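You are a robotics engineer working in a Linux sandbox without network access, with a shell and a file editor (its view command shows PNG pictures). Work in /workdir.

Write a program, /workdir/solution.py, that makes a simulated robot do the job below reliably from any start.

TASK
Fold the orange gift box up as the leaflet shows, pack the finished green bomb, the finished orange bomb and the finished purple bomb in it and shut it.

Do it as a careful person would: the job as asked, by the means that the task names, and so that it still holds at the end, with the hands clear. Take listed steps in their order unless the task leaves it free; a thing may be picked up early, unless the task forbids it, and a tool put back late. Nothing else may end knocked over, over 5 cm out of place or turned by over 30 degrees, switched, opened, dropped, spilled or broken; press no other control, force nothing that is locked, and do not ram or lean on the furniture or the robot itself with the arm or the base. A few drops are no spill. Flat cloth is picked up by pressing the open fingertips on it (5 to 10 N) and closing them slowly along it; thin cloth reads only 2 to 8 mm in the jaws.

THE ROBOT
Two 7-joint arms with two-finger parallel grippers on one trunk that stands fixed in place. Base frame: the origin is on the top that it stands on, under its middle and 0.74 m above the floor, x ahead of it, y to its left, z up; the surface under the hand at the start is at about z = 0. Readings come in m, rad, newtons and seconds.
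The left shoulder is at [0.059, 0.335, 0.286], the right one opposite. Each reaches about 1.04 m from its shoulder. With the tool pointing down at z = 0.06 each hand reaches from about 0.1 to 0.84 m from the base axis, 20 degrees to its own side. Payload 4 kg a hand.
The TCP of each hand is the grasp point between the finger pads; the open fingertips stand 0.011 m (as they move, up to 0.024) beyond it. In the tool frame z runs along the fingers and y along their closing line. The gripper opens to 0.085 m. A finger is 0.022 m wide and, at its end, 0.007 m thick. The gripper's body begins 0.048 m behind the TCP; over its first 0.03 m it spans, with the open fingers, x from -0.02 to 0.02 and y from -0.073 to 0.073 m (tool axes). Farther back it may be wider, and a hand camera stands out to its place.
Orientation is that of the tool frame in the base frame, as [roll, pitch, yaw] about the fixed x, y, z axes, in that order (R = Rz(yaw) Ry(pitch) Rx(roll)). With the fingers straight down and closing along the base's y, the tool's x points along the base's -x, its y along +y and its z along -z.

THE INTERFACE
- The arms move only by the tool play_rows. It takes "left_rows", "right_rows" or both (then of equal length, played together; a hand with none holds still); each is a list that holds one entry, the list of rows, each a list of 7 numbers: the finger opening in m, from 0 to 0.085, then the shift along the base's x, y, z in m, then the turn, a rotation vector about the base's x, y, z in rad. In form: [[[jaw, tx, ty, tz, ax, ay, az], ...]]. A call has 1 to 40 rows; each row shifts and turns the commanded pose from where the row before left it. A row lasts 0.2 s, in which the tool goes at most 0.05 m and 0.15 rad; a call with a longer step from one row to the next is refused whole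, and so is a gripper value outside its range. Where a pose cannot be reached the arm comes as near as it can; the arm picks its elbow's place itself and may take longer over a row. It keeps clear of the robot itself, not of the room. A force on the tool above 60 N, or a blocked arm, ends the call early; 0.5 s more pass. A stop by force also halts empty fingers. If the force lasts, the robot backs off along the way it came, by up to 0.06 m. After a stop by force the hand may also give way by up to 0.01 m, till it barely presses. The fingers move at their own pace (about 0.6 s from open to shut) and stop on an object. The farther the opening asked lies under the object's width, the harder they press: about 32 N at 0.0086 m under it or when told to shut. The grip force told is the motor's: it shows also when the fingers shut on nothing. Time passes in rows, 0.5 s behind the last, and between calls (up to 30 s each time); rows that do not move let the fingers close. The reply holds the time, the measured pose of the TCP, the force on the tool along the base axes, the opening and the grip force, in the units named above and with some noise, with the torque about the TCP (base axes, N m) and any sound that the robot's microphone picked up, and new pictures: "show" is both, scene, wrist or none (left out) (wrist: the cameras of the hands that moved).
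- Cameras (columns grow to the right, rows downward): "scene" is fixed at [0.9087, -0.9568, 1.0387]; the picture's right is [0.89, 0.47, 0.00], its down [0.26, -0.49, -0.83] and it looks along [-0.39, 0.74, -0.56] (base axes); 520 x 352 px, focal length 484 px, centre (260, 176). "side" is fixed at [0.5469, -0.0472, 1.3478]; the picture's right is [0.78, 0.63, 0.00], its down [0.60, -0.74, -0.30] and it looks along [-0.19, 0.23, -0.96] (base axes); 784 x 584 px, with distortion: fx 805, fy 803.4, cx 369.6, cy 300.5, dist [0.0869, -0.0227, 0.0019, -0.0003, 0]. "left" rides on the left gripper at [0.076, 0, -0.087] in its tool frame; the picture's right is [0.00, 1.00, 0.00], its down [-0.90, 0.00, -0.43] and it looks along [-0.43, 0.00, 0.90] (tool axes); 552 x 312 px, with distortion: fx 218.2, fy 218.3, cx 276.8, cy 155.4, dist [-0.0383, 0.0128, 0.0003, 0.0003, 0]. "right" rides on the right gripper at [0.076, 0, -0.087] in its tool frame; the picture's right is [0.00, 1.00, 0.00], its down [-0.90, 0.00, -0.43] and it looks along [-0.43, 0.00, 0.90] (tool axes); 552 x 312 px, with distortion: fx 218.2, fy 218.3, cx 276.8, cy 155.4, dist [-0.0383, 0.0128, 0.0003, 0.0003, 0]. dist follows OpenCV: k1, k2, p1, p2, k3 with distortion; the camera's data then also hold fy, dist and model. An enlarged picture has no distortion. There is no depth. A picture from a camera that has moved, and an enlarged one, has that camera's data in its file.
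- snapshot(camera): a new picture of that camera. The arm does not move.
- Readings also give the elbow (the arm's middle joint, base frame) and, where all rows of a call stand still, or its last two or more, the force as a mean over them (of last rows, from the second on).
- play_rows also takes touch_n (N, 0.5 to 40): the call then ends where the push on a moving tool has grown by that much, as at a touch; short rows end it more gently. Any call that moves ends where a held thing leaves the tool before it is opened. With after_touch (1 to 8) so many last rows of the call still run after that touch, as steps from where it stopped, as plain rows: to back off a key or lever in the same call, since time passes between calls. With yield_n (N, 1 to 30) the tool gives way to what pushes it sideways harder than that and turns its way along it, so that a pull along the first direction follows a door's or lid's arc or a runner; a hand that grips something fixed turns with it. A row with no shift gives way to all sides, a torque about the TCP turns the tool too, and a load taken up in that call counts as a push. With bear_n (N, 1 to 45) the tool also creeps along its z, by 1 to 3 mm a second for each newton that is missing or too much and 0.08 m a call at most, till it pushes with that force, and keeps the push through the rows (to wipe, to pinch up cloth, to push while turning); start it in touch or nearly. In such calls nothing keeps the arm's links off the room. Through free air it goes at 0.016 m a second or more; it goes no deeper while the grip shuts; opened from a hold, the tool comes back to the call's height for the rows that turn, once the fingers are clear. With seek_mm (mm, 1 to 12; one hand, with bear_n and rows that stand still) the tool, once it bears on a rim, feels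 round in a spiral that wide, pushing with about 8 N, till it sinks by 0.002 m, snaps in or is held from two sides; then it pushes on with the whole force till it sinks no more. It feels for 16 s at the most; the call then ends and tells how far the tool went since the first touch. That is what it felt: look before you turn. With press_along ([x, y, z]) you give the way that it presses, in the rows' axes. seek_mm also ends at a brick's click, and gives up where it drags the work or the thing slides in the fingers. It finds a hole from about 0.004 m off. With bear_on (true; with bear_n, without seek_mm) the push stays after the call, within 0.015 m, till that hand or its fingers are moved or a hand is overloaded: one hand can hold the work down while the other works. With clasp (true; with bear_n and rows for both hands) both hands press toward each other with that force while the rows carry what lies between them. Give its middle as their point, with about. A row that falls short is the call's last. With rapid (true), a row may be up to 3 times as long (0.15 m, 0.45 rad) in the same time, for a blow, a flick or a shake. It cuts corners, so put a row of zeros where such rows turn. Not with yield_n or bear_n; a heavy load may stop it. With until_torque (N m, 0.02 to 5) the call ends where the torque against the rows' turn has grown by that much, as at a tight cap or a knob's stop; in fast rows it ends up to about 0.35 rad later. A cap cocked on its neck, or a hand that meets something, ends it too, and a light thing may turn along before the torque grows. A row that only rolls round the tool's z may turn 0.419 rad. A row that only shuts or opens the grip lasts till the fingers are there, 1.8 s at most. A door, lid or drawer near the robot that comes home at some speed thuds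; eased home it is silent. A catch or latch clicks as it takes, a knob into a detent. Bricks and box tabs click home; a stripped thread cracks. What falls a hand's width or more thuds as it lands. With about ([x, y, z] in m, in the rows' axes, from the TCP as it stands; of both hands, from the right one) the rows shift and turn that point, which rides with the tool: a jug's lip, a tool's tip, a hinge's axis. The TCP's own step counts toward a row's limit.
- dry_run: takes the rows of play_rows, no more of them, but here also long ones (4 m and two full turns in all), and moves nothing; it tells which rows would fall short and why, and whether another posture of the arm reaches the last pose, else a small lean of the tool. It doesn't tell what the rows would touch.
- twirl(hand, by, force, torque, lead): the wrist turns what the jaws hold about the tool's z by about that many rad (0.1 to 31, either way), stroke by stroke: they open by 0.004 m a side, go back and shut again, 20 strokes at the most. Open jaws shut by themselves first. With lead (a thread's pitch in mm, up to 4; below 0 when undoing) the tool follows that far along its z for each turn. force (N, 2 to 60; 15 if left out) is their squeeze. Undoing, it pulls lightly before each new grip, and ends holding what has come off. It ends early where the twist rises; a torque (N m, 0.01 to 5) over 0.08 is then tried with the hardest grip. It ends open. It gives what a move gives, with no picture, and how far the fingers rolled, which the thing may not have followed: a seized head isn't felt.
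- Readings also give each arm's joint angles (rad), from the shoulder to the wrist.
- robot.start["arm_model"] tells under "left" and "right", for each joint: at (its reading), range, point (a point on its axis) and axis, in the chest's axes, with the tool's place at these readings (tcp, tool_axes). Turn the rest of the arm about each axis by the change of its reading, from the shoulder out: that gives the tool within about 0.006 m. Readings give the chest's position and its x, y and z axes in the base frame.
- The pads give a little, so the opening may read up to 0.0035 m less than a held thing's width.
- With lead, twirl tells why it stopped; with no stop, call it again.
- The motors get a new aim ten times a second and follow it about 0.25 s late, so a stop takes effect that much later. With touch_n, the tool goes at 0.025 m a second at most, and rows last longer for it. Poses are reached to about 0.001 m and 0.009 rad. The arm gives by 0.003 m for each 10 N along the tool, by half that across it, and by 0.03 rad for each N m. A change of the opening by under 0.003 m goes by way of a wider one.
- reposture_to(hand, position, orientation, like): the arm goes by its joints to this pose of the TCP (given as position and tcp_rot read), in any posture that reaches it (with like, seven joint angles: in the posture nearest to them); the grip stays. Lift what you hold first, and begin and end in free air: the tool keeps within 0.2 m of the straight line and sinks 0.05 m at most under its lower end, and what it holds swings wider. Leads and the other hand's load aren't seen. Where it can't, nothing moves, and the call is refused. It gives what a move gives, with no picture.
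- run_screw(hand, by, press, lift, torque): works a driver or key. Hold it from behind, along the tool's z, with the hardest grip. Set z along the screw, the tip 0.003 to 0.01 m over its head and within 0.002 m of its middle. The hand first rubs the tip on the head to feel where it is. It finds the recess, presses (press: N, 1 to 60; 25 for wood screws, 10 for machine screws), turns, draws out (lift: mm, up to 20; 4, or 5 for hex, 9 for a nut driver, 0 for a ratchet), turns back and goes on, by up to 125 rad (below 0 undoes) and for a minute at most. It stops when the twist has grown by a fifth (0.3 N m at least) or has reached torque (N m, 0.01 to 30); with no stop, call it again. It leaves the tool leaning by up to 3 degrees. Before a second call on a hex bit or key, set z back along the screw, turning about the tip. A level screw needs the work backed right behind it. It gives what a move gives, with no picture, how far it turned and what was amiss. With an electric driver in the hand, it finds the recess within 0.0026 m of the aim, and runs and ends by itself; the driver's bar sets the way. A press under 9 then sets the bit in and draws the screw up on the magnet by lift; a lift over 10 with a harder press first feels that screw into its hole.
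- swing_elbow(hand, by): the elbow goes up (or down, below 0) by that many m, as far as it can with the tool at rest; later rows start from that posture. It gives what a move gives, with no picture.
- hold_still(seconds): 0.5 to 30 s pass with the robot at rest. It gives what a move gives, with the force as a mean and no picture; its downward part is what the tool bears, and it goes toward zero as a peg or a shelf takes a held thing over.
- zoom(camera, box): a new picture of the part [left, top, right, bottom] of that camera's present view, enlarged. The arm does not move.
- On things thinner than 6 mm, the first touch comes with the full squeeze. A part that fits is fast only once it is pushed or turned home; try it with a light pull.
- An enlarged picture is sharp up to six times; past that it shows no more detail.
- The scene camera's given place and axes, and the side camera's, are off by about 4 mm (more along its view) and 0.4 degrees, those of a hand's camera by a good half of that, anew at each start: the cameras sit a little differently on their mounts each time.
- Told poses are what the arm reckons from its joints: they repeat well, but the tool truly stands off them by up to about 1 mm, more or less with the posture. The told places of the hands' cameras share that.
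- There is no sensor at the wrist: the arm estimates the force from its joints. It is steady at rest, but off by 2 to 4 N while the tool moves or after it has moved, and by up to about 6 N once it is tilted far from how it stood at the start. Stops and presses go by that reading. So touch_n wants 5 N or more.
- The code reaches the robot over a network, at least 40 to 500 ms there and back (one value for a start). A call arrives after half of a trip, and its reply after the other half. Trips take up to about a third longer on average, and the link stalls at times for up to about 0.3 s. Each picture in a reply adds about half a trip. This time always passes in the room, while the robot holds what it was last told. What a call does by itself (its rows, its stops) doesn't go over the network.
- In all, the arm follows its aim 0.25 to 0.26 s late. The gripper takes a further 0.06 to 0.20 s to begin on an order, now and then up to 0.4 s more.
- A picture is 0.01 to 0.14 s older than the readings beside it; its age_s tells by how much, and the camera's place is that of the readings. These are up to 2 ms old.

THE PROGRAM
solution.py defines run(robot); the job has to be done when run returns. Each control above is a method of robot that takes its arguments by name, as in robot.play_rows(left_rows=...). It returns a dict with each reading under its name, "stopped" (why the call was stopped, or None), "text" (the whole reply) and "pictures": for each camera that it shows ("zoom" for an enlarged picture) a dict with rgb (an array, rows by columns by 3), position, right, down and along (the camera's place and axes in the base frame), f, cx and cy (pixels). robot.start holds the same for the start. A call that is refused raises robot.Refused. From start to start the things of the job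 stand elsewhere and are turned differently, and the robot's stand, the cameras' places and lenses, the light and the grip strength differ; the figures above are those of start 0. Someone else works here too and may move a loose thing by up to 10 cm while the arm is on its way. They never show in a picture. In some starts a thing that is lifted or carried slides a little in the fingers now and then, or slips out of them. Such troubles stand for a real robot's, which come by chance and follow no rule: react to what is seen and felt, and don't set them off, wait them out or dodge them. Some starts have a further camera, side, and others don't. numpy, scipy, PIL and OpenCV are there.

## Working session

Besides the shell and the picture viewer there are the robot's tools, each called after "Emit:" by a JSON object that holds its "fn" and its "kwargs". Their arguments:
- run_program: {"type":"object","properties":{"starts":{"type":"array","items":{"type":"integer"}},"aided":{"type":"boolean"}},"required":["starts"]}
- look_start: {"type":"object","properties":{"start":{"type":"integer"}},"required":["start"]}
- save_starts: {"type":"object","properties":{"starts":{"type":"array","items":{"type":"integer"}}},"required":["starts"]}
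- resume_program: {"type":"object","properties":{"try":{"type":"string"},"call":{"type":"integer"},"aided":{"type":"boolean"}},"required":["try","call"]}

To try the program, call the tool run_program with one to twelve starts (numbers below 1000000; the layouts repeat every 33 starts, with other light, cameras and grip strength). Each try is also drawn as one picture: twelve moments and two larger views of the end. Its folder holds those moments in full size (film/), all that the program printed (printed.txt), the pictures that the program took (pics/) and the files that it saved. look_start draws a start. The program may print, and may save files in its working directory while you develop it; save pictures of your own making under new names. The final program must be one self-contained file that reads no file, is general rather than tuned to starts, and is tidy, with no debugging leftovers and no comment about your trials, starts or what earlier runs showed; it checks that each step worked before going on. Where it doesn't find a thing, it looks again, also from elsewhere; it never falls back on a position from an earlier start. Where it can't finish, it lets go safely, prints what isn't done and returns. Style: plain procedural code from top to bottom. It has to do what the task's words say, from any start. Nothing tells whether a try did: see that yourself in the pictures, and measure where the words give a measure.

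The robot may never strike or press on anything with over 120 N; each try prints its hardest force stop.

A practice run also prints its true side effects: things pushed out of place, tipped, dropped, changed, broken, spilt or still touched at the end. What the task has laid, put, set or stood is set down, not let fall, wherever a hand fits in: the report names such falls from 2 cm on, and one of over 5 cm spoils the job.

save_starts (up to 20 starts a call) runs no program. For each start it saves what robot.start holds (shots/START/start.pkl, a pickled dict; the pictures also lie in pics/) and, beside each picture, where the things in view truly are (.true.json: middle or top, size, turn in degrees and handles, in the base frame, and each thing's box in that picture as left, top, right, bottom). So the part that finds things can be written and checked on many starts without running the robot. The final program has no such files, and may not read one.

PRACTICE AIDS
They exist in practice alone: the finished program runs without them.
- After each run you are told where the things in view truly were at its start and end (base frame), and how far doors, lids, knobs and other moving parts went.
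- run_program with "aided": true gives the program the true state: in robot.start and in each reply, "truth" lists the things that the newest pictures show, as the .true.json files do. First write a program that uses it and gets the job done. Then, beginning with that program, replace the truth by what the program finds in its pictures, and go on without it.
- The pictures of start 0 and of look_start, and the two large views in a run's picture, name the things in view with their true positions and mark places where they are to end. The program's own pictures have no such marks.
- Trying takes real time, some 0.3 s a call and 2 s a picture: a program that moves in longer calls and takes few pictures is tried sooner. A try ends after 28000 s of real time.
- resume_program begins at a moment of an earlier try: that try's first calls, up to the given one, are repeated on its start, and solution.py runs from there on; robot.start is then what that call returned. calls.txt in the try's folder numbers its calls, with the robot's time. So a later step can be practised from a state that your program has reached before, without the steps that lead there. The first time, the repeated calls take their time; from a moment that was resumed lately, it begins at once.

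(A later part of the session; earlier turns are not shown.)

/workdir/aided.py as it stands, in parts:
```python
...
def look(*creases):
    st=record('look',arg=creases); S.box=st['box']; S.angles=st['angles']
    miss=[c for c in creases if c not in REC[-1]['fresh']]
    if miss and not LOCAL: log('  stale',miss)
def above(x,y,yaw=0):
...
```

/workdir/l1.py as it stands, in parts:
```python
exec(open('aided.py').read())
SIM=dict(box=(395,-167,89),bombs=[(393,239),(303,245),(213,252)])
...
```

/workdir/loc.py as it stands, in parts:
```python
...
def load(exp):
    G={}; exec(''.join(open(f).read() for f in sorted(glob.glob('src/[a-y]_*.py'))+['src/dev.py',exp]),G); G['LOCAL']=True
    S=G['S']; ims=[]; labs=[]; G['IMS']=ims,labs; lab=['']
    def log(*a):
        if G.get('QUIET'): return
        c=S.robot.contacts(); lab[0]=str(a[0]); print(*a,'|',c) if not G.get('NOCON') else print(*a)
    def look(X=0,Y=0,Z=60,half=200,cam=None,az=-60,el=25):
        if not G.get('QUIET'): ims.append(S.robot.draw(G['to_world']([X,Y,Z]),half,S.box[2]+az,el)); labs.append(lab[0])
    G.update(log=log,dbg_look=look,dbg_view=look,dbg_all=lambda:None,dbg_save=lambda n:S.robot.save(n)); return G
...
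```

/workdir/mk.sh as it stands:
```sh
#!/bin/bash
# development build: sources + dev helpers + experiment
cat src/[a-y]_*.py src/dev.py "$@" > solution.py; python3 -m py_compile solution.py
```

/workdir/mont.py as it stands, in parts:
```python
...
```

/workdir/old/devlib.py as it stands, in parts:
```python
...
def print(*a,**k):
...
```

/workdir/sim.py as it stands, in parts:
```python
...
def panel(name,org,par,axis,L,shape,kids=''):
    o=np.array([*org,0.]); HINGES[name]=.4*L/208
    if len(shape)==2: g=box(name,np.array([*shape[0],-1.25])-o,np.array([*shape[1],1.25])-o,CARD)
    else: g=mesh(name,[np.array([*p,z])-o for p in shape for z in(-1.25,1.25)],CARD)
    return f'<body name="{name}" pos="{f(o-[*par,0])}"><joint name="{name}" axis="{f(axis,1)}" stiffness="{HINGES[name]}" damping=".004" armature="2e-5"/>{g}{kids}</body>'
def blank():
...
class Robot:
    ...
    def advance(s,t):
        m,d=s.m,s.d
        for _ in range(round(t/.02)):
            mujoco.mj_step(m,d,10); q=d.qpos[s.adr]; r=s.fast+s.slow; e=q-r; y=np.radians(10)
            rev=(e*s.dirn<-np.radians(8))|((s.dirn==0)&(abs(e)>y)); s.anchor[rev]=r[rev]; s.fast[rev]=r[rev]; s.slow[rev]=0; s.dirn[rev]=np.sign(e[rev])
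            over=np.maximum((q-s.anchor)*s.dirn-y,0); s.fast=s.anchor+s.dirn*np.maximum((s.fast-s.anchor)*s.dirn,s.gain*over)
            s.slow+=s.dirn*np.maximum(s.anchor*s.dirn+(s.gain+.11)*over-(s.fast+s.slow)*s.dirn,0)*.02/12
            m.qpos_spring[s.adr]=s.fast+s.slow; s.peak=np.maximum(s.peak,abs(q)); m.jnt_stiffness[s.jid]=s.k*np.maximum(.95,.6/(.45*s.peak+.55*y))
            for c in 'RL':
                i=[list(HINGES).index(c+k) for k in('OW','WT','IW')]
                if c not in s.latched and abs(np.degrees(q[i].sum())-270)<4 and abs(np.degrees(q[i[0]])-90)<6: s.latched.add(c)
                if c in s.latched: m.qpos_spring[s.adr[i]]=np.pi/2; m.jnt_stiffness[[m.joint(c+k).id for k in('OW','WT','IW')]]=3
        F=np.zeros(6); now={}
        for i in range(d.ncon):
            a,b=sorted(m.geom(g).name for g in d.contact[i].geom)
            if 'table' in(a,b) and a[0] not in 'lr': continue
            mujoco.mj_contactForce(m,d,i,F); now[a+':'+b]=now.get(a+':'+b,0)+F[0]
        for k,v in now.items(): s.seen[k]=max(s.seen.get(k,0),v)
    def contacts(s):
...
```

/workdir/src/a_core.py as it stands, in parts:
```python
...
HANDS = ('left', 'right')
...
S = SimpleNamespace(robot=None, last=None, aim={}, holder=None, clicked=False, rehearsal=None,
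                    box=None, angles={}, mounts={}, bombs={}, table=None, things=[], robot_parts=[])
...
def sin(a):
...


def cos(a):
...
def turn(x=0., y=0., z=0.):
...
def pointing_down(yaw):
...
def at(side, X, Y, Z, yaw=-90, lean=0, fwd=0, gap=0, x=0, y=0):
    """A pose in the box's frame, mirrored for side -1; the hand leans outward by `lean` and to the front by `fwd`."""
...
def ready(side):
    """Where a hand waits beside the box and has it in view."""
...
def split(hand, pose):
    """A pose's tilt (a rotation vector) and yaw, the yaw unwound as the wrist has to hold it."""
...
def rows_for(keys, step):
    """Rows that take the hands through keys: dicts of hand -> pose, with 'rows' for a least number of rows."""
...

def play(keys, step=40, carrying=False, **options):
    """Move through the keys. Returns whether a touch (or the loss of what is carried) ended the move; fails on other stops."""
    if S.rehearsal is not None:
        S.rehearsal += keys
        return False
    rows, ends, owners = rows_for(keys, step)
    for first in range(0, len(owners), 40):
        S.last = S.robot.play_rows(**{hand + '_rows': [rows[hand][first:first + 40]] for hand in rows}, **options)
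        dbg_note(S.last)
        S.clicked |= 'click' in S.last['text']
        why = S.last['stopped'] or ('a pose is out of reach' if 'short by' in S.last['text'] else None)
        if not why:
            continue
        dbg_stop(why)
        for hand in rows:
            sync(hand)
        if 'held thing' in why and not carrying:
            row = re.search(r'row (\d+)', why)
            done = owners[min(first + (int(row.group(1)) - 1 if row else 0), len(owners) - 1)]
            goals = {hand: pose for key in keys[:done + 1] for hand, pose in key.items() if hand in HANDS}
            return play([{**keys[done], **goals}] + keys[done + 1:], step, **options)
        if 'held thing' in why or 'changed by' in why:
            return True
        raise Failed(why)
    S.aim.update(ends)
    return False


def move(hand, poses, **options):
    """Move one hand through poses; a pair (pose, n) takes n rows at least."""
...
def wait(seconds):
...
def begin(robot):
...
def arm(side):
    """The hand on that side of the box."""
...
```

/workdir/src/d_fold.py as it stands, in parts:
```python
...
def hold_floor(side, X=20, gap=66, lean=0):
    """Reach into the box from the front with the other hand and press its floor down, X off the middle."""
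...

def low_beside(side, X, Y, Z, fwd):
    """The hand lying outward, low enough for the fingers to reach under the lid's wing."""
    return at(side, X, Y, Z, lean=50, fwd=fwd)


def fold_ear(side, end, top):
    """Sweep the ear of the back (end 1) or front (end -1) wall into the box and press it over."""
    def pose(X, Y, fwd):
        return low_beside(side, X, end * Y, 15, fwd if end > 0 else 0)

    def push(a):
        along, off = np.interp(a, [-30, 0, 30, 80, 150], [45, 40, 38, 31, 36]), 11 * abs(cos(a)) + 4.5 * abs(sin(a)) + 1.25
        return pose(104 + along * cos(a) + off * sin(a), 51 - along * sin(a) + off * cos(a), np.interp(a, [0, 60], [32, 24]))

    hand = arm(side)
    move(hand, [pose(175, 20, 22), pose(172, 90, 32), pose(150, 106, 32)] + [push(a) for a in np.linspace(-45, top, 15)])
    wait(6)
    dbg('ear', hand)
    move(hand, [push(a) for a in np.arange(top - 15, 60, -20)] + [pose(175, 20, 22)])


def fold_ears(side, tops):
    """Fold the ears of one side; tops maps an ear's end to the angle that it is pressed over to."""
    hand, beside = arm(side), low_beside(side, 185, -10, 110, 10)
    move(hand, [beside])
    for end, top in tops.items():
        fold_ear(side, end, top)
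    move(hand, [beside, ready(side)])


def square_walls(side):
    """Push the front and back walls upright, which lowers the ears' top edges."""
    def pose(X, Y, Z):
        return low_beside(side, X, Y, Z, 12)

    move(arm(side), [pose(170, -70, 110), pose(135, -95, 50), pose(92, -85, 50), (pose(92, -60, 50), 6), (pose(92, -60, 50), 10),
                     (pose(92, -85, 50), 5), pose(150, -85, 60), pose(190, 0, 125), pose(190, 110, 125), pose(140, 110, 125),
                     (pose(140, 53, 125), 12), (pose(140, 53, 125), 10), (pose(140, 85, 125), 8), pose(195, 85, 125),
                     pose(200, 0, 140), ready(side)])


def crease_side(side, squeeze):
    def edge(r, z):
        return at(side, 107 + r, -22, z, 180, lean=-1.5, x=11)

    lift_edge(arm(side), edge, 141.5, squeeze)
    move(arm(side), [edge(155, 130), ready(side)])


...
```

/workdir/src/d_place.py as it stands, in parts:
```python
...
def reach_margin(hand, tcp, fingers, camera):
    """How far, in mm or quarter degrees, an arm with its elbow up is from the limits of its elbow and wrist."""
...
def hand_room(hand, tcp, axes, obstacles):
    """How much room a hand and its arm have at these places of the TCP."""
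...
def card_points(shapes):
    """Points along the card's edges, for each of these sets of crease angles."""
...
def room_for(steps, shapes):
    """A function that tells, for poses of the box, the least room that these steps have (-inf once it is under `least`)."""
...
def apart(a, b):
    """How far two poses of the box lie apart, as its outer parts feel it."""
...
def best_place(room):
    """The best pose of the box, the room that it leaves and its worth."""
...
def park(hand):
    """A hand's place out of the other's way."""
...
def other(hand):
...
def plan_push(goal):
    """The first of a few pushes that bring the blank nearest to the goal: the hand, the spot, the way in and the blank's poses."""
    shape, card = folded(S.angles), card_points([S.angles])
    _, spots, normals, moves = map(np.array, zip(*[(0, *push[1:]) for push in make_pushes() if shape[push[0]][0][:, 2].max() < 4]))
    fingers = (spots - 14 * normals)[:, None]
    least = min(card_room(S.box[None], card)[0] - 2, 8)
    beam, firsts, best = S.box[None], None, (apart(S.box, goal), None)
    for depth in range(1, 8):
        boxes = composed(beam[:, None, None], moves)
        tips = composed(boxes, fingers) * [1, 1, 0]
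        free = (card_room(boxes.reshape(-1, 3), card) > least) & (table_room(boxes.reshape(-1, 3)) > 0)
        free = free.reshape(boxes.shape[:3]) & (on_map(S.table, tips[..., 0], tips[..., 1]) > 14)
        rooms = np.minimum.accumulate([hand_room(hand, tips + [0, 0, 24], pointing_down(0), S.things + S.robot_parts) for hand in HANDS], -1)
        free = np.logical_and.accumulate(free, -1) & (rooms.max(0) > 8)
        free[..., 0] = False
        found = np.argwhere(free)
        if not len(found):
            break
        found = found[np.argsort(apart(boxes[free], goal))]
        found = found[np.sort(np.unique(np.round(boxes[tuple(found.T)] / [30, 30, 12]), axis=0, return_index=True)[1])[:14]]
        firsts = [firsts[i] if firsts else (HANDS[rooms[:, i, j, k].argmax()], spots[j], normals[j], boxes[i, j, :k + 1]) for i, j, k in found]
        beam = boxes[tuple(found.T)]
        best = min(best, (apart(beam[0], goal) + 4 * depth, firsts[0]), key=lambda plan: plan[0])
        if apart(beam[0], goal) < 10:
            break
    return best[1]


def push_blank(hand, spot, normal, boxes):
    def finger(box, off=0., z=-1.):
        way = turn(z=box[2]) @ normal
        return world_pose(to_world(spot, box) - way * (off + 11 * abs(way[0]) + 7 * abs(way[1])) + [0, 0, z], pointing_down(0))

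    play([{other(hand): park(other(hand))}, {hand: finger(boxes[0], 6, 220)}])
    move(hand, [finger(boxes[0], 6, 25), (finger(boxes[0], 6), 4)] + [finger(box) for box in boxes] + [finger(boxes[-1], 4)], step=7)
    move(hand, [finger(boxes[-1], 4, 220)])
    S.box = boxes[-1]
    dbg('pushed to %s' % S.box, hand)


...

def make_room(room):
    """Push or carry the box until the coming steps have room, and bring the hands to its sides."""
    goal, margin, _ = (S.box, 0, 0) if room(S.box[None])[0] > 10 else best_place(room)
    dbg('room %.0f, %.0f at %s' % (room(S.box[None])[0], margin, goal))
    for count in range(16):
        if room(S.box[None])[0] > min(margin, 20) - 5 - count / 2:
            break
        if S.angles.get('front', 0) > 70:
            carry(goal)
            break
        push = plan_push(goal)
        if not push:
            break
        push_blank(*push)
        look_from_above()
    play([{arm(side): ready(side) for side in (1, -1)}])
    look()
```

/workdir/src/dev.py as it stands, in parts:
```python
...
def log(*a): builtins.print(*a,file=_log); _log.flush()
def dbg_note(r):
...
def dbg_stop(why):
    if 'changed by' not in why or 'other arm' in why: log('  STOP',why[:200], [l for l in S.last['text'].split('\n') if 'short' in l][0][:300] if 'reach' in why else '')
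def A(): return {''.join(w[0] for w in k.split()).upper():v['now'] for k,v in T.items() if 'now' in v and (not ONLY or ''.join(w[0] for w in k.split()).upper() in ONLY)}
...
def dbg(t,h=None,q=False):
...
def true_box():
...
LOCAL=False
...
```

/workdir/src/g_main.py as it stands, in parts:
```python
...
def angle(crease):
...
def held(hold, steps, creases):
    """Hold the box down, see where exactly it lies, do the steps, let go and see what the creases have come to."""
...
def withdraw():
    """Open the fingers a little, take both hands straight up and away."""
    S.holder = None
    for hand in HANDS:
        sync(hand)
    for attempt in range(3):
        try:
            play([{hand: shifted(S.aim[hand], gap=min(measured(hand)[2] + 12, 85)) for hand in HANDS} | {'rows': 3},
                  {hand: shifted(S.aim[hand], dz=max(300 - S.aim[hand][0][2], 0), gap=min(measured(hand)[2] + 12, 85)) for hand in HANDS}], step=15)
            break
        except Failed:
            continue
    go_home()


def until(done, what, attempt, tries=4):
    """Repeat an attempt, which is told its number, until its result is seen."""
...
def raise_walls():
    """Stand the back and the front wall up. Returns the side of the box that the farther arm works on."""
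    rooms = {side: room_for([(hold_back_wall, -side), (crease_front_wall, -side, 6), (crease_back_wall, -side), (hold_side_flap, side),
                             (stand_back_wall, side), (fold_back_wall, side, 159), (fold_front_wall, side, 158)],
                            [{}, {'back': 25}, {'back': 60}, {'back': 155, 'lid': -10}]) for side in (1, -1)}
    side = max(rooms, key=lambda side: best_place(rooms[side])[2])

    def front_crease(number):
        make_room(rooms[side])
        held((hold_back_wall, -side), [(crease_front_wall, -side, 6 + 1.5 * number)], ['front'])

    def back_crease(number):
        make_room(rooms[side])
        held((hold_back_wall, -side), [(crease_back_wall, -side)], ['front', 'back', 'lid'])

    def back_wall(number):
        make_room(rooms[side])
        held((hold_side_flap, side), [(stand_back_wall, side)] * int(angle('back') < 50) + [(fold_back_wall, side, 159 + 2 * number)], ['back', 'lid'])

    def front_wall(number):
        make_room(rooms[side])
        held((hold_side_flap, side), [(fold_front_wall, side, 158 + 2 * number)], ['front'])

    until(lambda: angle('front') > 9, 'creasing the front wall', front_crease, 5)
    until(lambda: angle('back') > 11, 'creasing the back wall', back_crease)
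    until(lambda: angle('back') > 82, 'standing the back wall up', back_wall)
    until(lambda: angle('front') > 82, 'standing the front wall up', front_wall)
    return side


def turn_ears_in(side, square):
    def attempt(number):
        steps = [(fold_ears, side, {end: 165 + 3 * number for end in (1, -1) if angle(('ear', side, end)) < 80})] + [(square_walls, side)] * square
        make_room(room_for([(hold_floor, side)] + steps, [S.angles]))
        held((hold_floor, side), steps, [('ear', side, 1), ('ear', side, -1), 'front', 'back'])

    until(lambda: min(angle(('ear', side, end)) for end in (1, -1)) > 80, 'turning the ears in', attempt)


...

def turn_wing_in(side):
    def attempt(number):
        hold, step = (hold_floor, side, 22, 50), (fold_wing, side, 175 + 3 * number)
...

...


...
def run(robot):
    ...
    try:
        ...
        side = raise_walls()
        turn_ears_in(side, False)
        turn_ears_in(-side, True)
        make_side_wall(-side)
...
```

```bash
cd /workdir; grep -h "out of reach" runs/049_start0/log.txt | head -1 | cut -c1-500; sed -n 14,22p runs/049_start0/calls.txt | cut -c1-200; grep -n -B5 -A1 "60 N" runs/049_start7/calls.txt | cut -c1-200;  grep -n -B3 -A1 "60 N" runs/049_start6/calls.txt | cut -c1-200; grep -B3 -A3 "FAILED turn" runs/049_start6/log.txt | cut -c1-140; ls runs/049_start7/film
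```

```text
  STOP a pose is out of reach right hand out of reach, approached as far as the arm can: row 5 (row 5: joint 4 at its end (1 is at the shoulder); short by 0.025 m and 0.0 rad)
14 28.7 s snapshot
15 31.1 s play_rows
16 37.5 s play_rows
17 46.2 s play_rows
18 47.8 s play_rows
19 50.7 s play_rows
20 53.0 s play_rows
21 55.2 s play_rows
22 57.6 s play_rows
room 39, 0 at [ 396. -199.   92.]  [396 -199 92] BW=94 FW=93 LBE=-28 LFE=-25 RBE=-28 RFE=-25 TF=-4
hold r [-20 2 5] F[-2 8 42] g69 [396 -200 92] BW=94 FW=93 LBE=-28 LFE=-25 RBE=-28 RFE=-25 TF=-4
  STOP stopped in row 22 (right hand): the force on the tool passed its limit at 60 N (the readings are from after the stop); the commanded 
FAILED turning the ears in: stopped in row 22 (right hand): the force on the tool passed its limit at 60 N (the readings are from after the 
== turning the ears in  [392 -220 96] BW=78 FW=92 LBE=-26 LFE=-25 RBE=86 RFE=-25 RLW=2 TF=-4
room 35, 0 at [ 392. -220.   96.]  [392 -220 96] BW=78 FW=92 LBE=-26 LFE=-25 RBE=86 RFE=-25 RLW=2 TF=-4
hold r [-20 1 5] F[-1 9 43] g69 [392 -220 96] BW=78 FW=92 LBE=-26 LFE=-25 RBE=86 RFE=-25 RLW=2 TF=-4
00_0s.png
01_29s.png
02_55s.png
03_85s.png
04_117s.png
05_164s.png
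06_201s.png
07_269s.png
08_344s.png
09_431s.png
10_545s.png
11_677s.png
```

```bash
cd /workdir; grep -n -B12 -m3 "reposture" runs/049_start7/calls.txt | tail -14 | cut -d- -f2- | tr '\n' ';'; echo; grep -B12 -m3 "reposture" runs/049_start6/calls.txt | tail -14 | tr '\n' ';'; grep -B3 "FAILED turn" runs/049_start7/log.txt | cut -c1-150; cat > l2.py <<'E'
def local(sim):
  for bw,e in((90,-17),(94,-28)):
    begin(sim.Robot(box=(401,-206,92),rest=dict(BW=bw,FW=90,RBE=e,LBE=e,RFE=e,LFE=e))); dbg_note(S.last); true_box(); ONLY[:]='BW RBE RLW'.split()
    play([{arm(s):ready(s) for s in(1,-1)}]); hold_floor(1); side=end=1; top=165
    def pose(X, Y, fwd): return low_beside(side, X, end * Y, 15, fwd if end > 0 else 0)
    def push(a):
        along, off = np.interp(a, [-30, 0, 30, 80, 150], [45, 40, 38, 31, 36]), 11 * abs(cos(a)) + 4.5 * abs(sin(a)) + 1.25
        return pose(104 + along * cos(a) + off * sin(a), 51 - along * sin(a) + off * cos(a), np.interp(a, [0, 60], [32, 24]))
    move('left',[low_beside(side, 185, -10, 110, 10)])
    for i,p in enumerate([pose(175, 20, 22), pose(172, 90, 32), pose(150, 106, 32)] + [push(a) for a in np.linspace(-45, top, 15)]):
        n=len(rows_for([{'left':p}],40)[1]); move('left',[p]); dbg(f'{i} n{n}','left')
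E
python3 loc.py l2.py | cut -c1-210 | sed 's/base:r[+-]pad=[0-9]* *//g' | grep -v "| *$"
```

```text
-;116 336.5 s snapshot;117 337.3 s play_rows;118 337.3 s snapshot;119 337.4 s snapshot;120 341.6 s play_rows;121 343.8 s play_rows;122 345.5 s play_rows;123 345.6 s snapshot;124 345.7 s snapshot;125 349.2 s play_rows;126 351.6 s play_rows;127 358.2 s play_rows;128:128 360.2 s reposture_to;
--;104 302.2 s snapshot;105 303.3 s play_rows;106 303.6 s snapshot;107 303.9 s snapshot;108 308.4 s play_rows;109 310.7 s play_rows;110 313.1 s play_rows;111 313.3 s snapshot;112 313.7 s snapshot;113 317.4 s play_rows;114 322.7 s play_rows;115 328.3 s play_rows;116 330.6 s reposture_to;room 39, 0 at [ 401. -206.   92.]  [401 -206 92] BW=90 FW=90 LBE=-17 LFE=-16 RBE=-17 RFE=-16 TF=-3
hold r [-20 1 4] F[-2 8 40] g75 [401 -206 92] BW=90 FW=90 LBE=-17 LFE=-16 RBE=-17 RFE=-16 TF=-3
  STOP stopped in row 10 (right hand): the force on the tool passed its limit at 60 N (the readings are from after the stop); the commanded pose is no
FAILED turning the ears in: stopped in row 10 (right hand): the force on the tool passed its limit at 60 N (the readings are from after the stop); the
3 n1 l [134 92 15] F[21 2 -1] g0 [401 -206 92] BW=92 RBE=-7 RLW=7 | RLW:l+cpl=12 RBE:l+fol=10 RBE:l+link=12
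4 n1 l [138 85 14] F[ 5 1 -4] g0 [401 -206 92] BW=97 RBE=-5 RLW=2 | RBE:l+link=9 RBE:l+fol=8 RLW:l+cpl=11
5 n1 l [142 75 15] F[0 1 0] g0 [401 -205 92] BW=98 RBE=3 | RBE:l+fol=1 RLW:l+cpl=5
6 n1 l [144 64 15] F[1 3 0] g0 [401 -205 92] BW=101 RBE=11 | RBE:l+fol=3 RBE:ROW=3
7 n1 l [146 57 15] F[2 9 0] g0 [403 -204 92] BW=102 RBE=11 | RBE:ROW=17 RBE:l+fol=10 L:rcube=2
8 n1 l [145 48 15] F[ 5 12 -0] g0 [405 -203 91] BW=102 RBE=15 | RBE:ROW=18 RBE:l+fol=13 L:rcube=3
9 n1 l [142 40 15] F[11 14 1] g0 [406 -203 90] BW=102 RBE=23 | RBE:ROW=21 RBE:l+fol=18 L:rcube=3
10 n1 l [132 28 16] F[5 3 1] g0 [408 -204 89] BW=93 RBE=50 | RBE:ROW=28 RBE:l+fol=18 L:rcube=2 RBE:l+pad=10
11 n1 l [122 23 15] F[4 2 1] g0 [408 -204 89] BW=92 RBE=76 | RBE:ROW=3 RBE:l+fol=2 RBE:l+pad=7
12 n1 l [111 20 15] F[ 4 1 -0] g0 [407 -204 89] BW=92 RBE=99 | RBE:ROW=2 RBE:l+pad=6 RBE:base=2
13 n1 l [107 17 15] F[ 9 0 -0] g0 [407 -204 89] BW=92 RBE=106 | RBE:l+pad=9 RBE:base=1
14 n1 l [99 16 15] F[ 7 -2 1] g0 [407 -204 89] BW=85 RBE=125 | RBE:l+pad=13 RBE:base=1
15 n1 l [90 16 15] F[ 5 -3 1] g0 [407 -204 89] BW=81 RBE=141 | RBE:l+pad=7
16 n1 l [81 20 15] F[ 4 -4 1] g0 [407 -204 89] BW=77 RBE=154 | RBE:l+pad=6
17 n1 l [74 27 15] F[ 3 -6 1] g0 [406 -204 89] BW=77 RBE=169 | RBE:l+pad=5 RBE:l-pad=7
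3 n1 l [134 92 15] F[20 2 -3] g0 [401 -206 93] BW=100 RBE=-17 | RLW:l+drv=20 RBE:l+fol=2 L:rcube=1
4 n1 l [139 86 13] F[ 7 2 -6] g0 [401 -206 93] BW=101 RBE=-10 RLW=6 | RBE:l+fol=1 RLW:l+drv=19
5 n1 l [142 75 15] F[ 1 1 -0] g0 [401 -206 93] BW=100 | RBE:l+fol=2 L:rcube=1 RLW:l+drv=8
6 n1 l [144 64 15] F[1 3 0] g0 [401 -205 93] BW=101 RBE=10 | RBE:l+fol=3 L:rcube=1 RBE:ROW=3
7 n1 l [146 57 15] F[2 9 0] g0 [403 -204 92] BW=102 RBE=11 | RBE:ROW=17 RBE:l+fol=10 L:rcube=2
8 n1 l [145 48 15] F[ 5 12 -0] g0 [405 -203 91] BW=103 RBE=15 | RBE:ROW=18 RBE:l+fol=13 L:rcube=3
9 n1 l [142 40 15] F[11 14 1] g0 [406 -203 90] BW=102 RBE=23 | RBE:ROW=21 RBE:l+fol=18 L:rcube=3
10 n1 l [132 28 15] F[5 4 1] g0 [408 -204 89] BW=93 RBE=51 | RBE:ROW=31 RBE:l+fol=25 L:rcube=2 RBE:l+pad=12
11 n1 l [122 24 15] F[5 3 1] g0 [407 -204 89] BW=92 RBE=76 | RBE:ROW=4 RBE:l+fol=2 RBE:l+pad=7
12 n1 l [112 20 15] F[ 5 1 -0] g0 [407 -204 89] BW=92 RBE=98 | RBE:ROW=3 RBE:l+pad=7 RBE:base=2
13 n1 l [107 17 15] F[ 8 -0 -0] g0 [407 -204 89] BW=92 RBE=106 | RBE:base=1 RBE:l+pad=8
14 n1 l [100 16 15] F[ 8 -2 1] g0 [407 -204 89] BW=89 RBE=125 | RBE:l+pad=13 RBE:base=1
15 n1 l [90 16 15] F[ 6 -3 1] g0 [407 -204 89] BW=84 RBE=141 | RBE:l+pad=8
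16 n1 l [83 19 17] F[10 -7 5] g0 [406 -204 89] BW=80 RBE=150 | RBE:l+pad=6 RFE:lcam=9
17 n1 l [79 23 18] F[ 18 -14 8] g0 [405 -206 89] BW=80 RBE=154 | RFE:lcam=20 RBE:l+pad=5 FW:r+link=5
sim 27s real 4s
```

```bash
cd /workdir
python3 - <<'E'
s=open('src/d_fold.py').read()
a=s.index('def low_beside'); b=s.index('def crease_side')
s=s[:a]+'''def fold_ear(side, end, top):
    """Sweep the ear of the back (end 1) or front (end -1) wall into the box and press it over.

    The fingertip pushes near the ear's foot, so that the wall is not tipped; the hand lies flat while it passes under the wing."""
    def pose(X, Y, a=0, off=0):
        yaw, fwd = np.interp(a, [40, 115], [0, -90]), np.interp(a, [0, 45, 130], [-8, 0, 24] if end > 0 else [8, 8, -4])
        lean = np.interp(a, [40, 115], [45, 50])
        x_axis, y_axis, _ = (turn(y=lean) @ turn(x=fwd) @ pointing_down(yaw)).T
        face = np.array([sin(a), end * cos(a), 0])
        X, Y, _ = [X, end * Y, 0] + off * face * (11 * abs(face @ x_axis) + 7 * abs(face @ y_axis) + 1.25)
        return at(side, X, Y, 7 + 11 * abs(x_axis[2]) + 7 * abs(y_axis[2]), yaw, lean, fwd)

    def push(a):
        along = np.interp(a, [0, 80, 150], [38, 34, 36])
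        return pose(104 + along * cos(a), 51 - along * sin(a), a, 1)

    hand = arm(side)
    move(hand, [pose(180, 30), pose(176, 100), pose(137, 100), (pose(137, 75), 2)] + [push(a) for a in np.linspace(-10, top, 17)])
    wait(6)
    dbg('ear', hand)
    move(hand, [push(a) for a in np.linspace(top - 12, 85, 5)] + [pose(150, 15, 85), pose(185, 20, 40)])


def fold_ears(side, tops):
    """Fold the ears of one side; tops maps an ear's end to the angle that it is pressed over to."""
    hand, beside = arm(side), at(side, 195, -10, 110, yaw=0, lean=45)
    move(hand, [beside])
    for end, top in tops.items():
        fold_ear(side, end, top)
    move(hand, [beside, ready(side)])


def square_front_wall(side):
    """Push the front wall in until its ears stand on the floor."""
    def pose(X, Y, Z):
        return at(side, X, Y, Z, lean=50, fwd=12)

    move(arm(side), [pose(170, -70, 110), pose(135, -95, 50), pose(92, -85, 50), (pose(92, -61, 50), 6), (pose(92, -61, 50), 5),
                     (pose(92, -85, 50), 5), pose(170, -85, 110), ready(side)])


def square_back_wall(side, to):
    """Set the back wall to this angle by pinching the lid's wing."""
    def pose(Z, gap):
        return at(side, 132 + 0.27 * (Z - 124), 51 + Z * cos(to), Z, yaw=0, lean=15, fwd=to - 90, gap=gap)

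    move(arm(side), [at(side, 190, 10, 220, yaw=0, lean=15, gap=85), pose(200, 85), pose(124, 85), (pose(124, 0), 12), (pose(124, 0), 6),
                     (pose(124, 30), 8), pose(200, 40), at(side, 190, 10, 220, yaw=0, lean=15), ready(side)])


'''+s[b:]
open('src/d_fold.py','w').write(s)
E
cat > l2.py <<'E'
def local(sim):
  for bw,e,err in((90,-17,(0,0)),(94,-30,(0,0)),(94,-30,(2,2)),(88,-35,(-2,-2)),(92,-10,(2,-2))):
    begin(sim.Robot(box=(401,-206,90),rest=dict(BW=bw,FW=bw,RBE=e,LBE=e,RFE=e,LFE=e))); dbg_note(S.last); true_box(); ONLY[:]='BW FW RBE RFE RLW'.split(); S.box[:2]+=err
    play([{arm(s):ready(s) for s in(1,-1)}]); hold_floor(1); S.robot.contacts(); fold_ears(1,{1:165,-1:165}); dbg('done')
    square_front_wall(1); dbg('front'); square_back_wall(1,88); dbg('back'); print()
E
python3 loc.py l2.py | sed 's/base:r[+-]pad=[0-9]* *//g' | cut -c1-230 | grep -v ^hold
```

```text
ear l [73 29 16] F[ 2 -4 1] g0 [403 -205 89] BW=75 FW=90 RBE=159 RFE=-17 | !REACHl=235 RBE:l+fol=18 RBE:ROW=21 L:rcube=2 RBE:l+pad=6
ear l [ 84 -29 13] F[31 2 2] g0 [394 -231 92] BW=87 FW=87 RBE=85 RFE=92 | RBE:l+pad=4 RFE:l-fol=22 RFE:ROW=27 FW:r+link=1 FW:r-link=3 RFE:l-pad=27 RFE:l+pad=45 RFE:base=4
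done  [394 -228 92] BW=87 FW=90 RBE=85 RFE=44 | RFE:l+pad=30 RFE:base=2
front  [394 -226 92] BW=87 FW=90 RBE=85 RFE=44 | 
back  [394 -225 92] BW=87 FW=90 RBE=85 RFE=44 | RLW:l-pad=75 RBE:ROW=16 RLW:l+pad=63 RBE:base=8

ear l [73 29 15] F[ 2 -4 0] g0 [402 -206 89] BW=80 FW=95 RBE=162 RFE=-27 | !REACHl=235 RBE:l+fol=18 L:rcube=2 RBE:ROW=21 RBE:l+pad=7 RBE:base=1
ear l [ 79 -29 13] F[18 2 1] g0 [394 -236 91] BW=92 FW=92 RBE=81 RFE=92 | RBE:l+pad=4 RFE:l-fol=23 RFE:ROW=27 FW:r+link=2 FW:r-link=4 RFE:l-pad=27 RFE:l+pad=44 RFE:base=5
done  [394 -233 91] BW=92 FW=93 RBE=81 RFE=41 | RFE:l+pad=29 RFE:base=2 RFE:ROW=1
front  [394 -231 91] BW=92 FW=93 RBE=81 RFE=41 | 
back  [394 -231 91] BW=92 FW=93 RBE=81 RFE=40 | RBE:ROW=9 RLW:l-pad=45 RLW:l+pad=38

ear l [73 29 15] F[ 2 -4 1] g0 [403 -206 88] BW=80 FW=96 RBE=159 RFE=-26 | !REACHl=236 RBE:l+fol=21 RBE:ROW=26 L:rcube=3 RBE:l+pad=7 RBE:base=1
ear l [ 73 -27 13] F[2 7 1] g0 [398 -211 93] BW=92 FW=83 RBE=80 RFE=169 | RBE:l+pad=5 RFE:l-fol=21 FW:r+link=2 RFE:ROW=28 FW:r-link=3 RFE:l-pad=27 RFE:l+pad=24 RFE:base=3
done  [398 -210 93] BW=92 FW=92 RBE=80 RFE=86 | RFE:l+pad=5 RFE:l-pad=4
front  [398 -210 93] BW=92 FW=92 RBE=80 RFE=86 | 
back  [398 -210 92] BW=92 FW=92 RBE=80 RFE=86 | RLW:l-pad=110 RBE:ROW=15 RLW:l+pad=105

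ear l [78 25 19] F[ 14 -13 12] g0 [400 -206 89] BW=81 FW=104 RBE=151 RFE=-48 | !REACHl=234 RBE:l+fol=15 RBE:ROW=20 L:rcube=1 RBE:l+pad=6 RFE:lcam=23 FW:r+link=4
ear l [ 80 -29 15] F[17 1 5] g0 [390 -241 95] BW=88 FW=90 RBE=73 RFE=89 | FW:r+link=2 RFE:lcam=18 RBE:l+pad=4 RFE:l-fol=23 RFE:ROW=27 FW:r-link=5 RFE:l-pad=28 RFE:l+pad=52 RFE:base=3 FW:l+pad=9
done  [390 -237 95] BW=88 FW=88 RBE=73 RFE=34 | FW:r-link=1 RFE:l+pad=31
front  [390 -236 95] BW=88 FW=88 RBE=73 RFE=34 | 
back  [390 -235 95] BW=88 FW=88 RBE=73 RFE=34 RLW=2 | RLW:l-pad=39 RBE:ROW=9 RLW:l+pad=36

ear l [73 29 15] F[ 2 -4 1] g0 [404 -206 87] BW=78 FW=92 RBE=163 RFE=-10 | !REACHl=238 RBE:l+fol=20 RBE:ROW=22 L:rcube=3 RBE:l+pad=6 RBE:l-pad=2
ear l [ 84 -28 13] F[29 5 -0] g0 [394 -232 91] BW=90 FW=80 RBE=90 RFE=116 | RBE:l+pad=4 RBE:l-pad=1 RFE:l-fol=22 FW:r+link=3 RFE:ROW=25 FW:r-link=3 RFE:l-pad=27 RFE:l+pad=34 RFE:base=3
done  [393 -229 92] BW=90 FW=91 RBE=90 RFE=60 | RFE:l+pad=27 FW:r-link=1
front  [393 -227 92] BW=90 FW=91 RBE=90 RFE=60 | 
back  [393 -226 92] BW=90 FW=91 RBE=90 RFE=60 | RLW:l-pad=48 RBE:base=14 RLW:l+pad=35

sim 71s real 29s
```

```bash
cd /workdir; python3 - <<'E'
s=open('sim.py').read()
s=s.replace('damping=".004" armature="2e-5"','damping=".004" armature="2e-5" frictionloss="{HINGES[name]*.095}" solimpfriction=".999 .9999 .001" solreffriction=".004 1"')
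s=s.replace("y=np.radians(10)\n","y=np.radians(16)\n").replace("e*s.dirn<-np.radians(8)","e*s.dirn<-np.radians(12)").replace("s.gain+.11","s.gain+.08").replace(".6/(.45*s.peak+.55*y)",".5/(.45*s.peak+.55*y)")
open('sim.py','w').write(s)
s=open('src/d_fold.py').read()
a=s.index('def fold_ear('); b=s.index('def square_front_wall')
s=s[:a]+'''def fold_ear(side, end, top):
    """Sweep the ear of the back (end 1) or front (end -1) wall into the box and press it over.

    The fingertip pushes near the ear's foot, so that the wall is not tipped, and the hand lies low to pass the lid's wing."""
    def pose(X, Y, a=0):
        fwd = np.interp(a, [20, 110], [-5, 22] if end > 0 else [5, 0])
        return at(side, X, end * Y, np.interp(a, [60, 110], [13, 15]), lean=np.interp(a, [60, 110], [55, 50]), fwd=fwd)

    def push(a):
        along, off = np.interp(a, [0, 30, 80, 150], [36, 36, 32, 36]), 11 * abs(cos(a)) + 4.5 * abs(sin(a)) + 1.25
        return pose(104 + along * cos(a) + off * sin(a), 51 - along * sin(a) + off * cos(a), a)

    hand = arm(side)
    move(hand, [pose(178, 20), pose(175, 104), pose(137, 104), (pose(137, 75), 2)] + [push(a) for a in np.linspace(0, top, 15)])
    wait(6)
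    dbg('ear', hand)
    move(hand, [push(a) for a in np.linspace(top - 15, 80, 5)] + [pose(178, 20, 60)])


def fold_ears(side, tops):
    """Fold the ears of one side; tops maps an ear's end to the angle that it is pressed over to."""
    hand, beside = arm(side), at(side, 190, -10, 110, lean=50, fwd=10)
    move(hand, [beside])
    for end, top in tops.items():
        fold_ear(side, end, top)
    move(hand, [beside, ready(side)])


'''+s[b:]
open('src/d_fold.py','w').write(s)
E
sed -i 's/{1:165,-1:165}/{-1:165,1:165}/; s/rest=dict(BW=bw,FW=bw/rest=dict(BW=bw-5,FW=bw-5/' l2.py; python3 loc.py l2.py | sed 's/base:r[+-]pad=[0-9]* *//g' | cut -c1-230 | grep -v ^hold
```

```text
ear l [ 73 -28 15] F[2 3 0] g0 [401 -205 90] BW=85 FW=81 RBE=-17 RFE=159 | RFE:l+fol=1 RFE:l+pad=6
ear l [74 28 15] F[ 2 -3 1] g0 [401 -205 90] BW=79 FW=82 RBE=155 RFE=99 | RFE:l+pad=4 !REACHl=241 RBE:l+fol=1 RBE:l+pad=5 RFE:l+link=2
done  [402 -205 90] BW=80 FW=79 RBE=80 RFE=71 | RFE:l+link=10 RBE:l+pad=4
front  [402 -205 90] BW=80 FW=91 RBE=80 RFE=71 | FW:l+pad=1 FW:l-pad=2
back  [402 -205 90] BW=88 FW=91 RBE=80 RFE=71 | RLW:l-pad=65 RLW:l+pad=66

ear l [ 73 -28 15] F[2 4 0] g0 [401 -205 90] BW=89 FW=84 RBE=-30 RFE=160 | RFE:l-pad=2 RFE:l+pad=7
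ear l [74 28 15] F[ 3 -3 1] g0 [402 -206 90] BW=82 FW=86 RBE=156 RFE=104 | RFE:l+pad=4 !REACHl=241 RBE:l-pad=2 RBE:l+pad=6 RFE:l+fol=2 RFE:l+link=2
done  [402 -205 90] BW=83 FW=83 RBE=76 RFE=78 | RFE:l+link=4 RBE:l+pad=4 RFE:l+fol=1
front  [402 -205 90] BW=83 FW=92 RBE=76 RFE=78 | FW:l+pad=1 FW:l-pad=2 RFE:ROW=1
back  [402 -205 90] BW=88 FW=92 RBE=76 RFE=78 | RLW:l-pad=45 RLW:l+pad=46

ear l [ 73 -27 15] F[2 4 0] g0 [401 -205 90] BW=89 FW=83 RBE=-30 RFE=161 | RFE:l-pad=1 RFE:l+pad=7
ear l [74 28 16] F[ 3 -4 2] g0 [402 -206 90] BW=83 FW=86 RBE=152 RFE=105 | RFE:l+pad=4 !REACHl=242 RBE:l-pad=1 RBE:l+pad=6 RFE:l+fol=3 RFE:l+link=2
done  [402 -205 90] BW=84 FW=83 RBE=73 RFE=77 | RFE:l+link=2 RBE:l+pad=5 RFE:l+fol=4
front  [402 -205 90] BW=84 FW=90 RBE=73 RFE=77 | FW:l+pad=1 FW:l-pad=1
back  [402 -205 90] BW=89 FW=90 RBE=73 RFE=77 | RLW:l-pad=68 RLW:l+pad=68

ear l [ 73 -28 15] F[ 2 4 -0] g0 [401 -205 90] BW=83 FW=82 RBE=-35 RFE=157 | RFE:l+fol=1 RFE:l+pad=6
ear l [74 28 15] F[ 3 -3 0] g0 [401 -205 90] BW=81 FW=82 RBE=159 RFE=96 | RFE:l+pad=4 !REACHl=240 RBE:l+fol=1 RBE:l+pad=6 RFE:l+link=2
done  [402 -205 90] BW=82 FW=81 RBE=76 RFE=63 | RFE:l+link=14 RBE:l+pad=4
front  [402 -205 90] BW=82 FW=89 RBE=76 RFE=63 | FW:l+pad=1 FW:l-pad=5 RFE:ROW=3
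back  [402 -205 90] BW=86 FW=89 RBE=76 RFE=63 | RLW:l-pad=32 RLW:l+pad=32

ear l [ 73 -28 15] F[1 3 0] g0 [401 -205 90] BW=87 FW=83 RBE=-10 RFE=163 | RFE:l+pad=7
ear l [73 28 15] F[ 2 -3 1] g0 [402 -205 90] BW=83 FW=84 RBE=155 RFE=106 | RFE:l+pad=4 !REACHl=243 RBE:l+pad=5 RBE:l-pad=1 RFE:l+fol=1 RFE:l+link=2
done  [402 -205 90] BW=82 FW=81 RBE=84 RFE=81 | RFE:l+link=3 RBE:l+pad=4 RFE:l+fol=2
front  [402 -205 90] BW=82 FW=90 RBE=84 RFE=81 | FW:l+pad=1
back  [402 -205 90] BW=89 FW=90 RBE=84 RFE=81 | RLW:l-pad=51 RLW:l+pad=50

sim 65s real 23s
```

```bash
cd /workdir; python3 - <<'E'
s=open('src/d_fold.py').read()
s=s.replace("""        return at(side, X, end * Y, np.interp(a, [60, 110], [13, 15]), lean=np.interp(a, [60, 110], [55, 50]), fwd=fwd)
""","""        yaw = np.interp(a, [100, 150], [-90, -105]) if end > 0 else -90
        return at(side, X, end * Y, np.interp(a, [60, 110], [13, 15]), yaw, np.interp(a, [60, 110], [55, 50]), fwd)
""")
open('src/d_fold.py','w').write(s)
s=open('src/a_core.py').read()
s=s.replace("def play(keys, step=40, carrying=False, **options):","def play(keys, step=40, carrying=False, roughly=False, **options):")
s=s.replace("""        if 'held thing' in why and not carrying:""","""        if roughly and not S.last['stopped']:
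            return False
        if 'held thing' in why and not carrying:""")
s=s.replace("return play([{**keys[done], **goals}] + keys[done + 1:], step, **options)","return play([{**keys[done], **goals}] + keys[done + 1:], step, False, roughly, **options)")
open('src/a_core.py','w').write(s)
s=open('src/d_place.py').read()
s=s.replace("rooms = np.minimum.accumulate([hand_room(hand, tips + [0, 0, 24], pointing_down(0), S.things + S.robot_parts) for hand in HANDS], -1)",
"""rooms = np.minimum.accumulate([np.minimum(hand_room(hand, tips + [0, 0, 24], pointing_down(0), S.things + S.robot_parts),
                                                  reach_margin(hand, tips + [0, 0, 160], *pointing_down(0).T[[2, 0]])) for hand in HANDS], -1)""")
s=s.replace("{hand: finger(boxes[0], 6, 220)}])","{hand: finger(boxes[0], 6, hover)}])").replace("finger(boxes[-1], 4, 220)","finger(boxes[-1], 4, hover)")
s=s.replace("""    play([{other(hand): park(other(hand))}, {hand: finger(""","""    hover = max(card_points([S.angles])[:, 2].max() + 30, 130)
    play([{other(hand): park(other(hand))}, {hand: finger(""")
s=s.replace("""    goal, margin, _ = (S.box, 0, 0) if room(S.box[None])[0] > 10 else best_place(room)
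""","""    goal, margin, _ = (S.box, 0, 0) if room(S.box[None])[0] > 10 else best_place(room)
    needed = min(margin, 20) - (5 if strict else 14)
""").replace("def make_room(room):","def make_room(room, strict=True):").replace("> min(margin, 20) - 5 - count / 2:","> needed - count / 2:")
s=s.replace("apart(beam[0], goal) + 4 * depth, firsts[0])","apart(beam[0], goal) + 6 * depth, firsts[0])")
open('src/d_place.py','w').write(s)
s=open('src/g_main.py').read()
s=s.replace("""    def back_crease(number):
        make_room(rooms[side])""","""    def back_crease(number):
        make_room(rooms[side], False)""").replace("""    def back_wall(number):
        make_room(rooms[side])""","""    def back_wall(number):
        make_room(rooms[side], False)""").replace("""    def front_wall(number):
        make_room(rooms[side])""","""    def front_wall(number):
        make_room(rooms[side], False)""")
s=s.replace("159 + 2 * number","158 + 2 * number").replace("158 + 2 * number)], ['front'])","157 + 2 * number)], ['front'])")
s=s.replace("angle('back') > 82, 's","angle('back') > 87, 's").replace("angle('front') > 82, 's","angle('front') > 86, 's")
s=s.replace("for hand in HANDS}], step=15)","for hand in HANDS}],\n                 step=15, roughly=True)")
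a=s.index('def turn_ears_in'); b=s.index('def turn_wing_in')
s=s[:a]+'''def turn_ears_in(side):
    def attempt(number):
        hold, step = (hold_floor, side), (fold_ears, side, {end: 165 + 3 * number for end in (1, -1) if angle(('ear', side, end)) < 84})
        make_room(room_for([hold, step], [S.angles]))
        held(hold, [step], [('ear', side, 1), ('ear', side, -1), 'front', 'back'])

    until(lambda: min(angle(('ear', side, end)) for end in (1, -1)) > 84, 'turning the ears in', attempt)


def make_side_wall(side):
    hold, parts = (hold_floor, side, 36, 16, 4), [(part, side) for part in ('outer', 'top', 'inner')]
    room = room_for([hold, (crease_side, side, 7), (square_front_wall, side), (square_back_wall, side, 88), (roll_side, side)],
                    [S.angles, {**S.angles, ('outer', side): 50}])

    def crease(number):
        make_room(room)
        held(hold, [(crease_side, side, 7 + 1.5 * number)], parts[:1] + ['front', 'back'])

    def square(number):
        make_room(room, False)
        aim = 88.5 + number * (2 if angle('back') < 88 else -4)
        steps = [(square_front_wall, side)] * int(angle('front') < 87.5) + [(square_back_wall, side, aim)] * int(abs(angle('back') - 88.3) > 1.8)
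        held(hold, steps, ['front', 'back'])

    def roll(number):
        until(lambda: angle('front') >= 87.5 and abs(angle('back') - 88.3) <= 1.8, 'squaring the walls', square)
        make_room(room, False)
        held(hold, [(roll_side, side)], parts + ['front', 'back'])

    until(lambda: angle(('outer', side)) > 8, 'creasing a side flap', crease, 5)
    until(lambda: sum(map(angle, parts)) > 260, 'rolling a side wall', roll, 1)


'''+s[b:]
s=s.replace("turn_ears_in(side, False)","turn_ears_in(side)").replace("turn_ears_in(-side, True)","turn_ears_in(-side)")
open('src/g_main.py','w').write(s)
s=open('src/dev.py').read()
s=s.replace("if 'changed by' not in why or 'other arm' in why:","if ('changed by' not in why and ('held thing' not in why or S.bombs and A().get('TF',0)>30)) or 'other arm' in why:")
open('src/dev.py','w').write(s)
s=open('aided.py').read()
s=s.replace("if miss and not LOCAL: log('  stale',miss)","pass")
open('aided.py','w').write(s)
E
sed -i 's/{-1:165,1:165}/{1:165,-1:165}/' l2.py; python3 loc.py l2.py | sed 's/base:r[+-]pad=[0-9]* *//g' | cut -c1-200 | grep  "^ear\|done"; sed -n '/^def square_front_wall/,/^def square_back/p' src/d_fold.py | head -3; ./mk.sh aided.py
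```

```text
ear l [73 27 15] F[ 2 -4 1] g0 [402 -205 90] BW=79 FW=85 RBE=156 RFE=-17 | !REACHl=241 RBE:l+fol=1 RBE:l+pad=6
ear l [ 73 -28 15] F[2 3 0] g0 [403 -205 90] BW=79 FW=82 RBE=81 RFE=157 | RBE:l+pad=4 RFE:l+fol=1 RFE:l+pad=6
done  [402 -205 90] BW=79 FW=82 RBE=81 RFE=82 | RFE:l+pad=4
ear l [73 27 15] F[ 2 -5 1] g0 [402 -205 90] BW=82 FW=89 RBE=157 RFE=-30 | !REACHl=241 RBE:l-pad=2 RBE:l+pad=6
ear l [ 73 -28 15] F[2 4 0] g0 [403 -206 90] BW=83 FW=85 RBE=76 RFE=158 | RBE:l+pad=5 RFE:l-pad=2 RFE:l+pad=6
done  [402 -205 90] BW=83 FW=85 RBE=76 RFE=77 | RFE:l+pad=4
ear l [74 27 16] F[ 3 -5 2] g0 [402 -205 90] BW=83 FW=89 RBE=153 RFE=-30 | !REACHl=242 RBE:l-pad=1 RBE:l+pad=6
ear l [ 73 -27 15] F[2 4 0] g0 [403 -206 90] BW=84 FW=84 RBE=74 RFE=159 | RBE:l+pad=5 RFE:l-pad=1 RFE:l+pad=7
done  [402 -205 90] BW=84 FW=84 RBE=74 RFE=78 | RFE:l+pad=4
ear l [75 26 16] F[ 6 -7 4] g0 [401 -205 90] BW=81 FW=90 RBE=157 RFE=-46 | !REACHl=240 RBE:l+fol=1 RBE:l+pad=7 RFE:lcam=7
ear l [ 73 -28 15] F[2 3 0] g0 [402 -205 90] BW=82 FW=82 RBE=75 RFE=157 | RFE:lcam=5 RBE:l+pad=5 RFE:l-pad=1 RFE:l+pad=6
done  [402 -205 90] BW=82 FW=82 RBE=75 RFE=74 | RFE:l+pad=4
ear l [73 28 15] F[ 2 -4 1] g0 [402 -205 90] BW=82 FW=87 RBE=156 RFE=-10 | !REACHl=243 RBE:l+pad=5
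ear l [ 73 -28 15] F[1 3 0] g0 [403 -205 90] BW=83 FW=83 RBE=84 RFE=162 | RBE:l+pad=4 RFE:l+pad=6
done  [402 -205 90] BW=83 FW=83 RBE=84 RFE=87 | RFE:l+pad=4
def square_front_wall(side):
    """Push the front wall in until its ears stand on the floor."""
    def pose(X, Y, Z):
```

```bash
cd /workdir; sed -i 's/\[-90, -105\]/[-90, -110]/' src/d_fold.py; ./mk.sh aided.py; cat > lg.sh <<'E'
#!/bin/bash
# lg.sh RUN START [grep pattern]: condensed log
cat runs/$1_start$2/log.txt | grep -v '^hold\|^room [0-9]*, 0 at' | grep -E "${3:-.}" | sed 's/\. / /g; s/\.]/]/g; s/  */ /g; s/\[ /[/g; s/ L[IW][WT]=-\?[0-2]\b//g; s/ R[IW][WT]=-\?[0-2]\b//g' | cut -c1-${W:-170}
grep -A12 Traceback runs/$1_start$2/printed.txt | tail -6
E
chmod +x lg.sh
```

```text
(no output)
```

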